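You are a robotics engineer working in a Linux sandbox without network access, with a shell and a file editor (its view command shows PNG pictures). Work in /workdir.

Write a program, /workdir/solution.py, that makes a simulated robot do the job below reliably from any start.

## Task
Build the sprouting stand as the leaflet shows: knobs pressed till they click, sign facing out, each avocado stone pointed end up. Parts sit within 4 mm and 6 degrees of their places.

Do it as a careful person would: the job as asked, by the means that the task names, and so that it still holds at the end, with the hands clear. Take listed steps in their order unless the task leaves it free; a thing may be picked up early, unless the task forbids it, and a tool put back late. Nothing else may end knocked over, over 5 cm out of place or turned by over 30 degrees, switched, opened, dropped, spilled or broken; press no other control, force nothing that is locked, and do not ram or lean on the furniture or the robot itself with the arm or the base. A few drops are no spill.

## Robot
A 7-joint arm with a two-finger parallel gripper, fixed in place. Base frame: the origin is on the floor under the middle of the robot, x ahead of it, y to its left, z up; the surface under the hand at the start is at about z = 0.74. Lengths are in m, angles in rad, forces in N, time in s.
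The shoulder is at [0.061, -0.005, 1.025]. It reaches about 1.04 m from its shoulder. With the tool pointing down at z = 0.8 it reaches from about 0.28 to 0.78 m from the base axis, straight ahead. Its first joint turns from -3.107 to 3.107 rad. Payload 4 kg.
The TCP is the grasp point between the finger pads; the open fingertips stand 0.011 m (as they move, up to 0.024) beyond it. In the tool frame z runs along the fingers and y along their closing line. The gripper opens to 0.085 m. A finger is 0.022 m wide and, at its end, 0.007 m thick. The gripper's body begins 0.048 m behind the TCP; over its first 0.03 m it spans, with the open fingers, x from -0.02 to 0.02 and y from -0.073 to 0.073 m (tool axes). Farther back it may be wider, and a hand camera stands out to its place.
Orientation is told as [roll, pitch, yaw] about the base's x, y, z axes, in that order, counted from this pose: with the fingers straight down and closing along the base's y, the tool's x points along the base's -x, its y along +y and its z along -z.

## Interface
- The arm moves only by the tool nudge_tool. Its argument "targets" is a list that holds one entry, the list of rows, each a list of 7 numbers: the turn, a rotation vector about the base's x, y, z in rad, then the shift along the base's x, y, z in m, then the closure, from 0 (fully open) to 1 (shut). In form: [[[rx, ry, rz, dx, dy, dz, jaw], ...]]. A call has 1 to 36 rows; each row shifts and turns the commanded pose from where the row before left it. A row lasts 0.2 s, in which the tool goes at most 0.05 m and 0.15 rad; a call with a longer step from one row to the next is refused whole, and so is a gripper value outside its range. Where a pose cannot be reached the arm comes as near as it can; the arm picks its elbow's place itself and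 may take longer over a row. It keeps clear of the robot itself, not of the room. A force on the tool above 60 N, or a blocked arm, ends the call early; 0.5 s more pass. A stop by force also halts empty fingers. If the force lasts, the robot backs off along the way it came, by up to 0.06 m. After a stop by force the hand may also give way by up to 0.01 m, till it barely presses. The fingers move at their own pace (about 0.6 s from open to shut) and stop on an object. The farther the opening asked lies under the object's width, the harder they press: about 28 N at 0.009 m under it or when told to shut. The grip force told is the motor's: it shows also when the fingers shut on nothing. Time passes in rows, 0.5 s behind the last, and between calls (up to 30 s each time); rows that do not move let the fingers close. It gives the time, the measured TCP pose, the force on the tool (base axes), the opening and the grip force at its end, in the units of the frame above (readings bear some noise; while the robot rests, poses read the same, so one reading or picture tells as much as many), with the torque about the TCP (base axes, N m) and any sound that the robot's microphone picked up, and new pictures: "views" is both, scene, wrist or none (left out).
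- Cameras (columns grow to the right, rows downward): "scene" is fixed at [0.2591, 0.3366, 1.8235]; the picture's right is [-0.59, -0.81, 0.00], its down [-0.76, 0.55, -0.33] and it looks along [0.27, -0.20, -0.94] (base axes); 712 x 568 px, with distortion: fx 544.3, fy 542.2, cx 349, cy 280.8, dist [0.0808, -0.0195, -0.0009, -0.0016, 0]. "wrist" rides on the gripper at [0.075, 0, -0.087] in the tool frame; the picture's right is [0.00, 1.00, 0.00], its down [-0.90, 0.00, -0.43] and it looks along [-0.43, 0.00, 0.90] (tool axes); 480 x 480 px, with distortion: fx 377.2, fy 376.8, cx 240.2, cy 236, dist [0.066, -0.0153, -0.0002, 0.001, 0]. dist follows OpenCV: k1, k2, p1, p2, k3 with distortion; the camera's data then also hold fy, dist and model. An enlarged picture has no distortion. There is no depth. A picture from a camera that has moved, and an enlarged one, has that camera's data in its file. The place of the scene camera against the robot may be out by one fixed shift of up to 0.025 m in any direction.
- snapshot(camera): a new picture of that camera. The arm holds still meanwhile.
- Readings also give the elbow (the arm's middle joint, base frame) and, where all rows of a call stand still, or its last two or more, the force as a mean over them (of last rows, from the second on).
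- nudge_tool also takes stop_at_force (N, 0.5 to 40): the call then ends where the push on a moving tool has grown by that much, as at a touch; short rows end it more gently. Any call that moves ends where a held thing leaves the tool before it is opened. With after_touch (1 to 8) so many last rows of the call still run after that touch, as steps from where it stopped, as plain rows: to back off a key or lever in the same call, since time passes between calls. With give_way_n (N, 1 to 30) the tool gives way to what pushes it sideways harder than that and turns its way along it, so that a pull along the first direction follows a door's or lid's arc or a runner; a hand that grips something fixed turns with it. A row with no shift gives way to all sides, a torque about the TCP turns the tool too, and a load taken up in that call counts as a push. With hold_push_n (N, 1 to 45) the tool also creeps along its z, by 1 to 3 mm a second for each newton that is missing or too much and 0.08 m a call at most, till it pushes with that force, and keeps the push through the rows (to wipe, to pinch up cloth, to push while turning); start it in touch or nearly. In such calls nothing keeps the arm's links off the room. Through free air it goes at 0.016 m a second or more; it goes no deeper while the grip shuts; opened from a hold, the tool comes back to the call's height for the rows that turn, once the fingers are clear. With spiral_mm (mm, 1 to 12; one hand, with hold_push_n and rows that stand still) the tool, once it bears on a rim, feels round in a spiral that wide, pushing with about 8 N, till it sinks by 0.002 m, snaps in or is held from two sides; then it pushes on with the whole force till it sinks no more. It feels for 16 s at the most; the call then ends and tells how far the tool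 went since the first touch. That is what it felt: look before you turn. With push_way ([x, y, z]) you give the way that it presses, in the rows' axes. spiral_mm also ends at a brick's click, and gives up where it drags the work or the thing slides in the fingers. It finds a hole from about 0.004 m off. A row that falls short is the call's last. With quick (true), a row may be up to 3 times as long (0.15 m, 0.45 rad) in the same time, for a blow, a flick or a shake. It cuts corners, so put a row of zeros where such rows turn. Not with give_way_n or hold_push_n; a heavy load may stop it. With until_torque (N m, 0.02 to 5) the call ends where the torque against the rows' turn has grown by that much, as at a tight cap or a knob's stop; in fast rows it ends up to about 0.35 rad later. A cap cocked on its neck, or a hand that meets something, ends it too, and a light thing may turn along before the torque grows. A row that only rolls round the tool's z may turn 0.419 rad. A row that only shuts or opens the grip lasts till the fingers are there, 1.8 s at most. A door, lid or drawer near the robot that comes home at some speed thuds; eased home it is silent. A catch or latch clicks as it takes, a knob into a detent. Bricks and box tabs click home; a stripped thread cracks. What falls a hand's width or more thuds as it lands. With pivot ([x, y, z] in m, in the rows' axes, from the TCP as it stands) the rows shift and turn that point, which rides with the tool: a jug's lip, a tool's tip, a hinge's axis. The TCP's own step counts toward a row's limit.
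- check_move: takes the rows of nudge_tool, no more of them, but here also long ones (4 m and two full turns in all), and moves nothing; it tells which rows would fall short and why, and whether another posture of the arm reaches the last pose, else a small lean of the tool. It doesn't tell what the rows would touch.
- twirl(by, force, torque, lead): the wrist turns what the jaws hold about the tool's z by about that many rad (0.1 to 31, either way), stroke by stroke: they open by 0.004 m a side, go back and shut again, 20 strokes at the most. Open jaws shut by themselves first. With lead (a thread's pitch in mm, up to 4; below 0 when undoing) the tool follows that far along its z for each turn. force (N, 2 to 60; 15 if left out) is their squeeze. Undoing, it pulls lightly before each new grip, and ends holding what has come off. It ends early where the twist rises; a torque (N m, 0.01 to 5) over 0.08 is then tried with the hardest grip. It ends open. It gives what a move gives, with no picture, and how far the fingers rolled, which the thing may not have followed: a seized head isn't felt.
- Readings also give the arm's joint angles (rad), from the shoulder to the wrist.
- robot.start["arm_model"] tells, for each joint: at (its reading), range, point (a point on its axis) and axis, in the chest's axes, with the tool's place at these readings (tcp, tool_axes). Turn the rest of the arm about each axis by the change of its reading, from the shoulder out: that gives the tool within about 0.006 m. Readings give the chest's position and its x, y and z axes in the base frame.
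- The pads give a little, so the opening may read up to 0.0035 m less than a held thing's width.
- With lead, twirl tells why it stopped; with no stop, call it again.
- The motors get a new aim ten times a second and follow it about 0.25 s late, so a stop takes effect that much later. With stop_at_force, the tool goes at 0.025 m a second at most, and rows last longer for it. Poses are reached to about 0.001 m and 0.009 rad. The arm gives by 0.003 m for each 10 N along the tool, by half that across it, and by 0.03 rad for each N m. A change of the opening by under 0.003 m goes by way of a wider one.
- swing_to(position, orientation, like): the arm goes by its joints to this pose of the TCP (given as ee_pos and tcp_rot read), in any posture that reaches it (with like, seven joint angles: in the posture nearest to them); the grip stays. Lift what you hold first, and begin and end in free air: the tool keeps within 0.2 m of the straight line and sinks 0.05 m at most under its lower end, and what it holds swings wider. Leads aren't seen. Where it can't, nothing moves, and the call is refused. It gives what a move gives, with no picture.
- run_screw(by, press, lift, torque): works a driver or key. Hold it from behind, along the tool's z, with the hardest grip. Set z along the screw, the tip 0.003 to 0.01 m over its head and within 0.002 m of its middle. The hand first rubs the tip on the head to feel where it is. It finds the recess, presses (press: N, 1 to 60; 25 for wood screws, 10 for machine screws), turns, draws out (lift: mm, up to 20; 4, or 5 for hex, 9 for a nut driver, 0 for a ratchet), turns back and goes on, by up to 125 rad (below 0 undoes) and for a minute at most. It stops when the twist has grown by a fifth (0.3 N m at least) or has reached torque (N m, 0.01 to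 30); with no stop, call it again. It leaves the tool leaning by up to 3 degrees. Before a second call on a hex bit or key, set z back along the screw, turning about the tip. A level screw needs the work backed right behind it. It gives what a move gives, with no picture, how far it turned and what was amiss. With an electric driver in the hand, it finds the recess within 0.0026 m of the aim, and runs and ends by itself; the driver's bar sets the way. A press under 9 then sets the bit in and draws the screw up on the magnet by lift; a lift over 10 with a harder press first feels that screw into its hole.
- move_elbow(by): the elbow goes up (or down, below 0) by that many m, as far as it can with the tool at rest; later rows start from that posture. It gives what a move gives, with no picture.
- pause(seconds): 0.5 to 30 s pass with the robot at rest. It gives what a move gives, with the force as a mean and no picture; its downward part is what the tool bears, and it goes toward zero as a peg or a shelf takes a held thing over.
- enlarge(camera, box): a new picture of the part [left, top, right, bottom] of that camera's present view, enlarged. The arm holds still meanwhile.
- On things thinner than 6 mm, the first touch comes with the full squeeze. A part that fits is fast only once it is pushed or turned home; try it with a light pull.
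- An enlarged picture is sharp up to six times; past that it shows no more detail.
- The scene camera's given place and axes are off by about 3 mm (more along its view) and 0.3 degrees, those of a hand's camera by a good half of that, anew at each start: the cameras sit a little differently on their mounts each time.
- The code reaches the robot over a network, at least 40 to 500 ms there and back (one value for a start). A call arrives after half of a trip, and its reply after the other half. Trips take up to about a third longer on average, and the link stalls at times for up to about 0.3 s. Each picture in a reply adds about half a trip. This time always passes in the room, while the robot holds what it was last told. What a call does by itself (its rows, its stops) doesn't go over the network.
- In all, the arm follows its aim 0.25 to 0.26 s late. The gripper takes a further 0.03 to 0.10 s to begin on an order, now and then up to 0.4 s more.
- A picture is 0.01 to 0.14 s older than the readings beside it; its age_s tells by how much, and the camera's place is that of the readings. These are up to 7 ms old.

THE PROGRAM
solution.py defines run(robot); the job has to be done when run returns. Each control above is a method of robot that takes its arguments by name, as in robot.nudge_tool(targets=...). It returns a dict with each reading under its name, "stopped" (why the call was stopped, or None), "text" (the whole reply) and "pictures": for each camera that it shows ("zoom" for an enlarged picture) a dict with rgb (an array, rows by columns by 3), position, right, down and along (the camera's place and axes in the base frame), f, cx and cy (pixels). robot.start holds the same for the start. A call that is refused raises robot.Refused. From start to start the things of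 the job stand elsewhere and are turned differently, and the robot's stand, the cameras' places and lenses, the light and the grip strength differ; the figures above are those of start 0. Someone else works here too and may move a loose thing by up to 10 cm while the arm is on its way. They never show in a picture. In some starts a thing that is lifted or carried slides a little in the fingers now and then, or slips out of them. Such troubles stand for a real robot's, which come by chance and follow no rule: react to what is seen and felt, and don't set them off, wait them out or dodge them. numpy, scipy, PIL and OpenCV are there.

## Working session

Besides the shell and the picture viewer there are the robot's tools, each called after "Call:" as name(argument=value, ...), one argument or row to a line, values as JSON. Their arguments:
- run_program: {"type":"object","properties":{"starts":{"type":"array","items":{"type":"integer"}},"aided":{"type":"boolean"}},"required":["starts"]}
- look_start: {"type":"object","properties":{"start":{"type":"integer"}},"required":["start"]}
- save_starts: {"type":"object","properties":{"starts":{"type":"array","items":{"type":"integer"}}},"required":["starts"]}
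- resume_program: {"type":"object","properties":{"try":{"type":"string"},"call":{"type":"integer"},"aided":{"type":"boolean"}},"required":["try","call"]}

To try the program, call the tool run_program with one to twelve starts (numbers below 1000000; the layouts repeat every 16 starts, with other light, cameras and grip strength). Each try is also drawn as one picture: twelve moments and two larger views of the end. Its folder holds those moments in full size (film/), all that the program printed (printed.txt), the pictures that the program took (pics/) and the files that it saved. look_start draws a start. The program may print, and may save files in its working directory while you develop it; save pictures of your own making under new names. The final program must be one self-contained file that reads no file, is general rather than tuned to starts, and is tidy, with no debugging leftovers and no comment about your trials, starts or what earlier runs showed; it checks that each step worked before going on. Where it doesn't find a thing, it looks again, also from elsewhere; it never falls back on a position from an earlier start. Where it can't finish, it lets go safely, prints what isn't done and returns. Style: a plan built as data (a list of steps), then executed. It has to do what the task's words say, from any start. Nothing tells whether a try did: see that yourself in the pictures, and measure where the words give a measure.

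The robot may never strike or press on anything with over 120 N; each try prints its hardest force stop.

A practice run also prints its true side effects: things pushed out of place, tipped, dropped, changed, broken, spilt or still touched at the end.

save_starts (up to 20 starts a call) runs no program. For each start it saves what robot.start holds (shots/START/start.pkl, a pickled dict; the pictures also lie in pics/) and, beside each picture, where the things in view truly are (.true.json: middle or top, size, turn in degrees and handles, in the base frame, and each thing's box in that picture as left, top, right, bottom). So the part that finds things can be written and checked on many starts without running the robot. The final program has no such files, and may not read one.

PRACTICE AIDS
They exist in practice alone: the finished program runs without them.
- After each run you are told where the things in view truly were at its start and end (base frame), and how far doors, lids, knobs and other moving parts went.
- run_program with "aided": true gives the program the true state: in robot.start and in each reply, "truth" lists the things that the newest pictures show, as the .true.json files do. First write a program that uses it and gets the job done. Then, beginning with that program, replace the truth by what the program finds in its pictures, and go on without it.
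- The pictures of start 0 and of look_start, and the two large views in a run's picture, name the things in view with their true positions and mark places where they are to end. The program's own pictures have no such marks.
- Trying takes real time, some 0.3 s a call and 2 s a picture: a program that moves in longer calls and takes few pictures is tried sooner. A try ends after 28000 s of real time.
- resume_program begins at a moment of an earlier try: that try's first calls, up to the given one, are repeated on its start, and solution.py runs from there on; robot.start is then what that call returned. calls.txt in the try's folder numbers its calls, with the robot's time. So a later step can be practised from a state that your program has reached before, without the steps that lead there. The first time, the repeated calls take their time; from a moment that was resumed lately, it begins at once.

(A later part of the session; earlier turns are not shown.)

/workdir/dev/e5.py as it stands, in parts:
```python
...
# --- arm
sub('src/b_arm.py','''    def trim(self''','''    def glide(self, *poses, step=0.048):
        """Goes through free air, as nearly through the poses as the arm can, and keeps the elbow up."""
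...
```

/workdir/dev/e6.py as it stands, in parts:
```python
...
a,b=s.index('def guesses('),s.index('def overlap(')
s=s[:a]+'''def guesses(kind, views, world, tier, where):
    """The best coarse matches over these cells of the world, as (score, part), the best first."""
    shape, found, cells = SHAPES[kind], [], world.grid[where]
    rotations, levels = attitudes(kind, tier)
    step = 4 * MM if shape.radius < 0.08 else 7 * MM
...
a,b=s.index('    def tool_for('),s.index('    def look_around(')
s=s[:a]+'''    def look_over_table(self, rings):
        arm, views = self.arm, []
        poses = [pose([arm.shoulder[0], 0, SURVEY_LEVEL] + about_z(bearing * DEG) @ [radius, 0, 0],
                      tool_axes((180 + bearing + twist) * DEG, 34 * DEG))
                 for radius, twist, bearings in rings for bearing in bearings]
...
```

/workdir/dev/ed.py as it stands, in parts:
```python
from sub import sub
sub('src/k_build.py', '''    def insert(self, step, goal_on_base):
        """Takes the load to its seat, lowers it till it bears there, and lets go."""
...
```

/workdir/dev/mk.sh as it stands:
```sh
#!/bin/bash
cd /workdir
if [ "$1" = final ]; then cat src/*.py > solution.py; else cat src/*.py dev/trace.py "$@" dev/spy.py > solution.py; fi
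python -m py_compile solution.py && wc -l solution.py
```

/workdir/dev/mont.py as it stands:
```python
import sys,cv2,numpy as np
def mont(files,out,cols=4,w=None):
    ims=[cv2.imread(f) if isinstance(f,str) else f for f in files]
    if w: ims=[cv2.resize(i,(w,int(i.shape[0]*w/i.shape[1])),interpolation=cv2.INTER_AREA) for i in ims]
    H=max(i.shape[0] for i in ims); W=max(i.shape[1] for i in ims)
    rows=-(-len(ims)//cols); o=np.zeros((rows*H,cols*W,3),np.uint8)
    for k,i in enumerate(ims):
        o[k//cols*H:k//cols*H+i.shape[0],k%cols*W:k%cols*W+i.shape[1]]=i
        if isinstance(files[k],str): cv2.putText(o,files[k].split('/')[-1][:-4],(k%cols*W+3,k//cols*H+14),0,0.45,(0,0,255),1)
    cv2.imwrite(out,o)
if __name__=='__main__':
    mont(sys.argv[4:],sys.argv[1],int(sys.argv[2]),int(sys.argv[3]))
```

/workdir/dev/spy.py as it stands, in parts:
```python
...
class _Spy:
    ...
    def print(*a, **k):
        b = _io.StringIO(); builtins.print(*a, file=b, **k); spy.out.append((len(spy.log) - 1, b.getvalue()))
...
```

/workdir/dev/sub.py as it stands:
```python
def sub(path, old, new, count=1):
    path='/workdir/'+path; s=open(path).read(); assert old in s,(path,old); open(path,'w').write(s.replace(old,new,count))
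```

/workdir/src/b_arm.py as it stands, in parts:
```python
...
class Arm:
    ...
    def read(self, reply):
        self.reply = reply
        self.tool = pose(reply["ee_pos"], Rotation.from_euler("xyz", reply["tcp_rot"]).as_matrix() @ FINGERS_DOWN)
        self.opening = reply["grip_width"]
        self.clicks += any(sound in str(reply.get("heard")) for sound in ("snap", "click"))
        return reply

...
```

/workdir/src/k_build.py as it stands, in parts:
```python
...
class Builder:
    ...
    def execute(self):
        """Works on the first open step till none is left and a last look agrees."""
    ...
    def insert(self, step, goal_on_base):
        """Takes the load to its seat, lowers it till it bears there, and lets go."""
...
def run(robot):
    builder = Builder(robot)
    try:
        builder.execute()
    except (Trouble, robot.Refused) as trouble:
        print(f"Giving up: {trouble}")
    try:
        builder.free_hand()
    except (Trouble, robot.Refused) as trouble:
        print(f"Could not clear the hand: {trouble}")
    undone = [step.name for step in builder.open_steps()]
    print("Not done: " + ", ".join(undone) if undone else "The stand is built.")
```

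```bash
cd /workdir; cat dev/q7.py; grep -E "inspect|aim_at|relocate base|insert" runs/027_start93/out.txt | cut -c1-200 | tail -50
```

```text
from lib import *
for d in sorted(glob.glob('/workdir/runs/'+sys.argv[1])):
    if not os.path.exists(d+'/log.pkl'): continue
    r=Run(d.split('/')[-1]); T=[t for e in r.log for t in e.get('truth') or []]
    if not T: continue
    B=tpose([t for t in T if t['name'].endswith('base')][-1]); o=''
    for st in PLAN:
        seat=Part(st.kind,B@pose(np.array(st.seat)*MM)); c=[t for t in T if t['name'].endswith(st.kind) and length(seat.middle-t['centre'])<.012]
        o+=' '+st.kind[:2]+(('%+.0f%+.0f'%tuple((B[:3,:3].T@(c[-1]['centre']-seat.middle))[:2]*1e3)) if c else '    ')
    print(d[-2:],o)
[126]   inspect sign(457.1,83.2,780.7 y-32.8 t0.1) sign -> None sign(457.9,83.6,780.7 y-33.2 t1.1) 0.3s
[135] insert deck [-0.  8. 82.]
[138]   relocate base(480.2,118.3,754.7 y-32.9 t0.0) [v138] [deck(484.4,125.6,865.8 y147.4 t6.0)] -> True base(479.6,117.5,754.7 y-32.7 t0.0) 0.1s
[138]   aim_at deck [483.9 124.3 821.7] v138 -> [483.3 124.2 821.7]  0.0s
[147]   inspect deck(484.0,124.0,825.6 y147.1 t0.2) deck -> None deck(483.9,124.7,826.5 y147.0 t0.7) 0.1s
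[158] insert left knob [-120.    8.   90.]
[162]   relocate base(479.6,117.5,754.7 y-32.7 t0.0) [v162] [knob(380.6,189.0,872.0 y-122.9 t0.0)] -> True base(479.5,117.7,754.7 y-32.5 t0.0) 0.1s
[162]   aim_at left knob [382.6 188.9 829.7] v162 -> [381.4 187.8 829.7]  0.0s
[170]   inspect knob(382.9,189.2,839.8 y-122.5 t0.4) left knob -> None knob(383.9,189.9,839.9 y-122.5 t0.5) 0.0s
[179] insert right knob [120.   8.  90.]
[181]   relocate base(479.5,117.7,754.7 y-32.5 t0.0) [v181] [knob(586.1,61.1,872.9 y-122.4 t0.2)] -> True base(479.9,118.0,754.7 y-32.7 t0.0) 0.1s
[181]   aim_at right knob [585.2  60.  829.7] v181 -> [585.6  60.  829.7]  0.0s
[187]   inspect knob(585.1,60.4,839.9 y-122.4 t0.2) right knob -> None knob(585.4,60.5,840.0 y-122.4 t0.2) 0.1s
[197] insert middle beaker [ 0.  8. 30.]
[200]   relocate base(479.9,118.0,754.7 y-32.7 t0.0) [v200] [beaker(485.0,123.3,895.6 y-123.0 t0.4)] -> True base(479.5,118.4,754.7 y-32.4 t0.0) 0.2s
[200]   aim_at middle beaker [483.8 125.2 769.7] v200 -> [483.8 125.6 769.7]  0.0s
[208]   inspect beaker(483.5,125.9,815.7 y-122.5 t0.2) middle beaker -> None beaker(483.6,126.4,816.1 y-122.5 t0.2) 0.1s
[220] insert left beaker [-72.   8.  30.]
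[223]   relocate base(479.5,118.4,754.7 y-32.4 t0.0) [v223] [beaker(423.1,162.7,895.8 y102.5 t0.1)] -> True base(479.3,117.8,754.7 y-32.6 t0.0) 1.0s
[223]   aim_at left beaker [423.  163.3 769.7] v223 -> [423.4 164.  769.7]  0.0s
[232]   inspect beaker(424.6,165.2,815.7 y102.5 t0.1) left beaker -> None beaker(424.7,164.7,816.2 y102.5 t0.3) 0.1s
[242] insert right beaker [72.  8. 30.]
[245]   relocate base(479.3,117.8,754.7 y-32.6 t0.0) [v245] [beaker(543.1,85.6,898.1 y102.2 t0.2)] -> True base(479.9,118.8,754.7 y-33.1 t0.0) 0.2s
[245]   aim_at right beaker [544.6  86.2 769.7] v245 -> [544.7  86.7 769.7]  0.0s
[254]   inspect beaker(544.1,85.6,815.7 y101.7 t0.2) right beaker -> None beaker(544.6,85.6,816.3 y101.7 t0.3) 0.1s
[263] insert middle collar [ -0.   8. 114.]
[265]   relocate base(479.9,118.8,754.7 y-33.1 t0.0) [v265] [collar(483.9,125.7,892.3 y87.2 t0.0)] -> True base(479.6,118.8,754.7 y-33.1 t0.0) 1.4s
[265]   aim_at middle collar [484.  125.5 853.7] v265 -> [483.7 127.  853.7]  0.0s
[271]   inspect collar(483.6,127.3,863.7 y87.2 t0.0) middle collar -> None collar(483.8,127.1,864.8 y87.2 t0.1) 0.1s
[282] insert left collar [-72.   8. 114.]
[286]   relocate base(479.6,118.8,754.7 y-33.1 t0.0) [v286] [collar(421.3,165.1,893.2 y-168.2 t0.2)] -> True base(479.6,118.7,754.7 y-33.0 t0.0) 0.3s
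[286]   aim_at left collar [423.6 164.7 853.7] v286 -> [425.  164.8 853.7]  0.0s
[293]   inspect collar(427.0,165.8,863.7 y-168.2 t0.4) left collar -> None collar(427.0,166.0,864.9 y-168.2 t0.3) 0.1s
[307] insert right collar [ 72.   8. 114.]
[310]   relocate base(479.6,118.7,754.7 y-33.0 t0.0) [v310] [collar(543.7,85.2,892.1 y101.8 t0.3)] -> True base(480.9,118.7,754.7 y-33.0 t0.0) 1.3s
[310]   aim_at right collar [545.6  86.2 853.7] v310 -> [544.6  85.4 853.7]  0.0s
[319]   inspect collar(544.7,85.0,863.6 y101.9 t0.2) right collar -> None collar(544.9,85.1,864.9 y101.9 t0.2) 0.1s
[326] insert middle stone [ -0.   8. 118.]
[328]   relocate base(480.9,118.7,754.7 y-33.0 t0.0) [v328] [stone(483.4,123.5,914.2 y147.1 t0.3)] -> True base(480.4,118.3,754.7 y-32.7 t0.0) 0.3s
[328]   aim_at middle stone [484.7 125.1 857.7] v328 -> [483.7 127.  857.7]  0.0s
[343]   inspect stone(483.8,126.9,880.7 y147.5 t0.3) middle stone -> None stone(484.7,126.6,881.9 y147.5 t1.5) 0.4s
[358] insert left stone [-72.   8. 118.]
[360]   relocate base(480.4,118.3,754.7 y-32.7 t0.0) [v360] [stone(424.6,161.6,916.6 y-152.8 t0.2)] -> True base(480.2,118.8,754.7 y-33.1 t0.0) 0.3s
[360]   aim_at left stone [424.2 164.8 857.7] v360 -> [427.2 165.9 857.7]  0.0s
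[373]   inspect stone(426.5,165.4,880.6 y-152.8 t0.2) left stone -> None stone(426.9,165.9,881.8 y-152.8 t0.6) 0.4s
[382] insert right stone [ 72.   8. 118.]
[384]   relocate base(480.2,118.8,754.7 y-33.1 t0.0) [v384] [stone(547.6,85.5,916.4 y146.8 t0.2)] -> True base(480.6,118.3,754.7 y-33.0 t0.0) 0.4s
[384]   aim_at right stone [545.3  85.9 857.7] v384 -> [544.8  84.9 857.7]  0.0s
[401]   inspect stone(545.0,85.6,880.6 y146.8 t0.2) right stone -> None stone(545.4,85.6,881.4 y146.8 t0.4) 0.5s
[409]   relocate base(480.6,118.3,754.7 y-33.0 t0.0) [v403 v407 v409] -> True base(480.4,118.5,754.7 y-33.0 t0.0) 10.0s
```

```bash
cd /workdir; ls runs/027_start93 runs/027_start93/film; head -c 1500 runs/027_start93/calls.txt; cat dev/lib.py
```

```text
runs/027_start93:
calls.txt
film
film.png
log.pkl
out.txt
pics
printed.txt
solution.py

runs/027_start93/film:
00_0s.png
01_24s.png
02_70s.png
03_109s.png
04_149s.png
05_189s.png
06_266s.png
07_334s.png
08_418s.png
09_517s.png
10_712s.png
11_807s.png
1 7.3 s swing_to
2 8.6 s nudge_tool
3 8.9 s snapshot
4 11.2 s nudge_tool
5 11.5 s snapshot
6 13.8 s nudge_tool
7 14.0 s snapshot
8 16.4 s nudge_tool
9 16.6 s snapshot
10 18.9 s nudge_tool
11 20.6 s move_elbow
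12 20.8 s snapshot
13 23.9 s nudge_tool
14 24.2 s snapshot
15 26.7 s nudge_tool
16 27.0 s snapshot
17 29.5 s nudge_tool
18 29.8 s snapshot
19 32.3 s nudge_tool
20 32.6 s snapshot
21 35.1 s nudge_tool
22 35.3 s snapshot
23 37.9 s nudge_tool
24 38.1 s snapshot
25 47.3 s nudge_tool
26 47.6 s snapshot
27 50.7 s nudge_tool
28 51.0 s snapshot
29 54.0 s nudge_tool
30 56.7 s nudge_tool
31 57.0 s snapshot
32 58.6 s nudge_tool
33 62.3 s nudge_tool
34 66.1 s nudge_tool
35 69.9 s nudge_tool
36 72.0 s nudge_tool
37 72.3 s snapshot
38 75.5 s nudge_tool
39 75.7 s snapshot
40 85.9 s nudge_tool
41 90.1 s move_elbow
42 90.4 s snapshot
43 96.2 s nudge_tool
44 99.8 s move_elbow
45 100.0 s snapshot
46 109.1 s nudge_tool
47 112.1 s nudge_tool
48 115.0 s nudge_tool
49 117.6 s nudge_tool
50 117.8 s snapshot
51 119.8 s nudge_tool
52 123.8 s nudge_tool
53 125.3 s move_elbow
54 125.6 s snapshot
55 140.8 s nudge_tool
56 142.1 s nudge_tool
57 142.4 s snapshot
58 143.7 s nudge_tool
59 145.1 s nudge_tool
60 147.9 s nudge_tool
61 149.2 s nudge_tool
62 150.6 s nudge_tool
63 152.0 s nudge_tool
64 153.3 s nudge_tool
65 158.1 s nudge_tool
66 162.2 s nudge_tool
67 164.2 s move_elbow
68 164.5 s snapshot
69 166.3 s nudge_tool
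70 167.7 s nudge_tool
71 170.4 s nudge_tool
72 171.8 s nudge_tool
73 173.7 s nudge_timport glob,pickle,sys,os,time
_src=''.join(open(f).read() for f in sorted(glob.glob('/workdir/src/*.py')))
open('/workdir/dev/_all.py','w').write(_src) if not os.path.exists('/workdir/dev/_all.py') or open('/workdir/dev/_all.py').read()!=_src else None
sys.path.insert(0,'/workdir/dev')
from _all import *
import _all
from mont import mont
np.set_printoptions(precision=2,suppress=True,linewidth=170)
class Run:
    def __init__(s,pat):
        s.d=sorted(glob.glob('/workdir/runs/'+pat))[-1]; L=pickle.load(open(s.d+'/log.pkl','rb'))
        s.log,s.notes,s.out=L['log'],L['notes'],L['out']; s.camera=Camera(); s.cache={}
        s.files=dict(zip([n for n,e in enumerate(s.log) if n and e['pictures']],[f for f in sorted(glob.glob(s.d+'/pics/*.png'),key=lambda f:int(f.split('/')[-1].split('_')[0])) if '/000_' not in f]))
    def state(s,n):
        while 'ee_pos' not in s.log[n]: n-=1
        e=s.log[n]; return pose(e['ee_pos'],Rotation.from_euler('xyz',e['tcp_rot']).as_matrix()@FINGERS_DOWN),e['grip_width']
    def picture(s,n):
        k,p=list(s.log[n]['pictures'].items())[-1]
        return dict(p,rgb=cv2.imread(s.files[n])[...,::-1].copy())
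    def view(s,n):
        if n not in s.cache: s.cache[n]=View(s.camera,s.picture(n),*s.state(n)); s.cache[n].n=n
        return s.cache[n]
    def tagged(s,tag): return [n for t,n in s.notes if t==tag]
    def truth(s,ns,kind):
        res=[]
        for n in np.atleast_1d(ns):
            for t in s.log[n].get('truth') or []:
                if t['name'].endswith(kind) and all(length(np.array(t['centre'])-r['centre'])>.01 for r in res): res.append(t)
        return res
def tpose(t): return pose([*t['centre'][:2],t['centre'][2]-t['size'][2]/2],about_z(t['yaw']*DEG))
def draw(view,items,box=None,scale=3,mask=False,gain=1):
    """items: (kind,pose)"""
    im=np.clip(view.rgb[...,::-1]*gain,0,255).astype(np.uint8).copy()
    if mask: im[~view.free]=im[~view.free]//2+np.array([80,0,80],np.uint8)
    P=[]
    for k,T in items:
        sh=SHAPES[k] if isinstance(k,str) else k
        p,_=sh.edges(apply(inverse(T),view.eye[:3,3]),view.pixel_size(T[:3,3])*4); P.append(view.project(apply(T,p)))
    if box is None:
        u=P[0]; c=(u.min(0)+u.max(0))/2; h=max(np.ptp(u,axis=0).max()/2*1.25,25); box=(c[0]-h,c[1]-h,c[0]+h,c[1]+h); scale=scale*80/h
    M=np.array([[scale,0,-box[0]*scale],[0,scale,-box[1]*scale]],float)
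    o=cv2.warpAffine(im,M,(int(round((box[2]-box[0])*scale)),int(round((box[3]-box[1])*scale))),flags=cv2.INTER_CUBIC)
    for u in P:
        for x,y in u@M[:,:2].T+M[:,2]:
            if abs(x)<1e4 and abs(y)<1e4: cv2.circle(o,(int(x*8),int(y*8)),8,(255,0,255),-1,cv2.LINE_AA,3)
    cv2.putText(o,str(getattr(view,'n','')),(3,14),0,.5,(0,255,255),1)
    return o
RUNS=['010_start%d'%n for n in range(16,28)]
def calibrated(pat):
    r=Run(pat); ns=r.tagged('survey')+r.tagged('cal'); r.camera.balance([r.view(n) for n in r.tagged('survey')])
    r.base=calibrate(r.camera,Part('base',tpose(r.truth(ns,'base')[0])),[r.view(n) for n in ns]); return r
def true_world(r,clutter=True):
    ns=r.tagged('survey'); V=[r.view(n) for n in ns]; w=World(); w.table=r.base.place[2,3]; w.area=table_area(V,w.table)
    w.parts=[r.base]+[Part(k,tpose(t)) for k in SHAPES if k not in('base','rack') for t in r.truth([0]+ns,k)]
    b=min(w.of('board'),key=lambda p:p.middle[0]); T=b.place@pose([-.0017,0,-.005]); w.parts.append(Part('rack',T))
    d=w.of('deck')[0]; d.place=search('deck',V,w,[],0,w.around(d.middle,.02))[0][1].place
    if clutter: w.map_clutter(V+[r.view(n) for n in r.tagged('cal')])
    return w
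def show_map(w,s=2):
    c=cv2.applyColorMap((np.sqrt(w.clutter/.3).clip(0,1)*255).astype(np.uint8),cv2.COLORMAP_JET); c[w.clutter==0]=40; c[w.heights(w.parts)>0]=255
    return cv2.resize(c[::-1,::-1],None,fx=s,fy=s,interpolation=0)
class FakeRobot:
    def __init__(s,start): s.start=start
def restore(r,n,name=None):
    """Builder with the state of the last note at or before call n"""
    note=[x for x in r.notes if x[1]<=n and (name is None or x[0]==name)][-1]; st=note[2]
    b=Builder(FakeRobot(r.log[0])); w=b.world; w.table,w.area=st['table'],st['area']
    w.parts=[Part(k,p.copy(),None if i is None else PLAN[i]) for k,p,i in st['parts']]
    r.camera.mount,r.camera.grey=st['mount'].copy(),st['grey']; b.eyes.camera=r.camera
    b.pilot.load=st['load'] and Part(st['load'][0],st['load'][1].copy())
    b.arm.tool,b.arm.opening=r.state(note[1]); b.arm.aim=b.arm.tool.copy()
    return b
def shots(r,a=0,b=1e9): return [n for n in r.files if a<=n<=b]
def nearest_truth(r,n,part):
    for m in range(n,max(n-3,-1),-1):
        c=[t for t in r.log[m].get('truth') or [] if t['name'].endswith(part.kind)]
        if c: return min(c,key=lambda t:length(part.middle-t['centre']))
```

```bash
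cd /workdir; export OMP_NUM_THREADS=1 OPENBLAS_NUM_THREADS=1; cat > dev/q20.py <<'EOF'
import pickle,glob,sys,numpy as np
for d in sorted(glob.glob('/workdir/runs/'+sys.argv[1])):
    try: L=pickle.load(open(d+'/log.pkl','rb'))
    except Exception: continue
    log,out=L['log'],L['out']
    o=d[-3:]
    for n,t in out:
        if t.startswith('insert') and 'knob' in t:
            o+=' |'
            for m in range(n+1,min(n+22,len(log))):
                e=log[m]; kw=e.get('kw',{})
                if 'stop_at_force' in kw and e.get('stopped') or e.get('heard'):
                    o+=f" {kw.get('stop_at_force')}N z{e['ee_pos'][2]*1e3:.1f} f{e['wrist_force'][2]:.0f} {str(e.get('heard'))[:14]};"
                if any(nn==m and 'inspect' in tt for nn,tt in out): break
    print(o)
EOF
python dev/q20.py '02[67]*'
```

```text
t73 | 6N z856.8 f0 snap; | 6N z856.4 f0 snap;
t75 | 6N z856.0 f-0 snap; | 6N z856.5 f2 snap;
t77 | 6N z858.2 f2 snap; | 6N z857.3 f1 snap;
t81 | 6N z857.7 f0 snap; | 6N z856.9 f1 snap;
t84 | 6N z856.8 f1 snap; | 6N z858.8 f1 snap;
t85 | 6N z857.5 f-0 snap; | 6N z858.9 f1 snap;
t86 | 6N z856.8 f1 snap; | 6N z857.5 f2 snap;
t87 | 6N z857.9 f1 snap; | 6N z857.1 f1 snap;
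t88 | 6N z854.7 f1 snap; | 6N z856.8 f-0 snap;
t89 | 6N z857.1 f-0 snap; | 6N z857.1 f1 snap;
t90 | 6N z856.2 f0 snap; | 6N z857.0 f1 snap;
t91 | 6N z857.0 f0 snap; | 6N z857.2 f1 snap;
100 | 6N z856.3 f0 snap; | 6N z859.3 f1 snap;
101 | 6N z857.0 f1 snap; | 6N z858.1 f0 snap;
102 | 6N z857.4 f0 snap; | 6N z857.5 f0 snap;
t87 | 6N z857.8 f1 snap; | 6N z858.2 f-1 snap;
t92 | 6N z858.2 f0 snap; | 6N z858.4 f1 snap;
t93 | 6N z864.5 f1 None; 12N z857.0 f1 snap; | 6N z858.2 f1 snap;
t94 | 6N z857.2 f0 snap; | 6N z856.5 f0 snap;
t95 | 6N z856.7 f1 snap; | 6N z857.2 f1 snap;
t96 | 6N z857.3 f0 snap; | 6N z858.3 f1 snap;
t97 | 6N z857.7 f1 snap; | 6N z857.9 f-0 snap;
t98 | 6N z856.9 f0 snap; | 6N z858.2 f1 snap;
t99 | 3N z763.7 f0 None; | 6N z858.3 f1 snap; | 6N z861.5 f2 snap;
```

View /workdir/runs/027_start93/film.png

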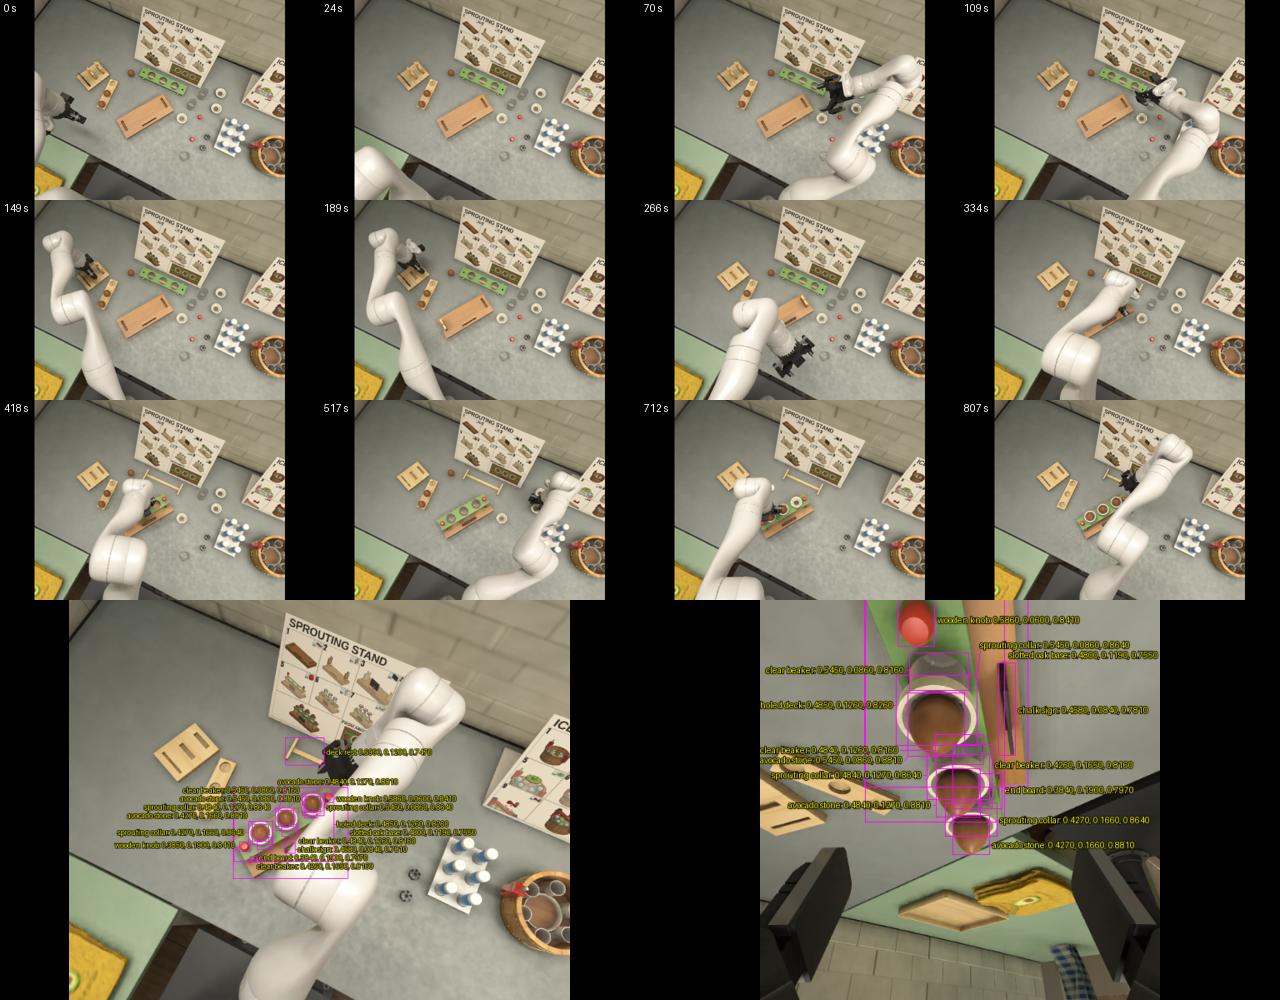

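```bash
cd /workdir; python - <<'EOF'
import sys; sys.path.insert(0,'dev')
from sub import sub
s=open('src/b_arm.py').read().rstrip('\n')+'\n'; open('src/b_arm.py','w').write(s)
sub('src/k_build.py','''        builder.execute()
    except (Trouble, robot.Refused) as trouble:
''','''        builder.execute()
    except Exception as trouble:  # whatever the cause, the hand must still let go safely
''')
EOF
dev/mk.sh final; awk 'length>120' solution.py | wc -l; awk '{print length}' solution.py | sort -n | tail -3; python - <<'EOF'
import re,ast,collections
s=open('/workdir/solution.py').read()
print('triple blanks',len(re.findall(r'\n{4,}',s)))
t=ast.parse(s); names=collections.Counter(re.findall(r'[A-Za-z_][A-Za-z_0-9]*',s))
for n in ast.walk(t):
    if isinstance(n,(ast.FunctionDef,ast.ClassDef)) and names[n.name]<2: print('unused',n.name)
    if isinstance(n,ast.alias) and names[(n.asname or n.name)]<2: print('unused import',n.name)
    if isinstance(n,ast.Name) and isinstance(n.ctx,ast.Store) and names[n.id]<2: print('unused var',n.id)
    if isinstance(n,ast.Attribute) and isinstance(n.ctx,ast.Store) and names[n.attr]<2: print('unused attr',n.attr)
for f in ast.walk(t):
    if isinstance(f,ast.FunctionDef):
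        st={n.id for n in ast.walk(f) if isinstance(n,ast.Name) and isinstance(n.ctx,ast.Store)}|{a.arg for a in f.args.args}
        ld={n.id for n in ast.walk(f) if isinstance(n,ast.Name) and isinstance(n.ctx,ast.Load)}
        if st-ld-{'_','self'}: print(f.name,st-ld)
EOF
dev/mk.sh
```

```text
1970 solution.py
30
127
128
129
triple blanks 0
unused run
edges {'eye'}
2062 solution.py
```

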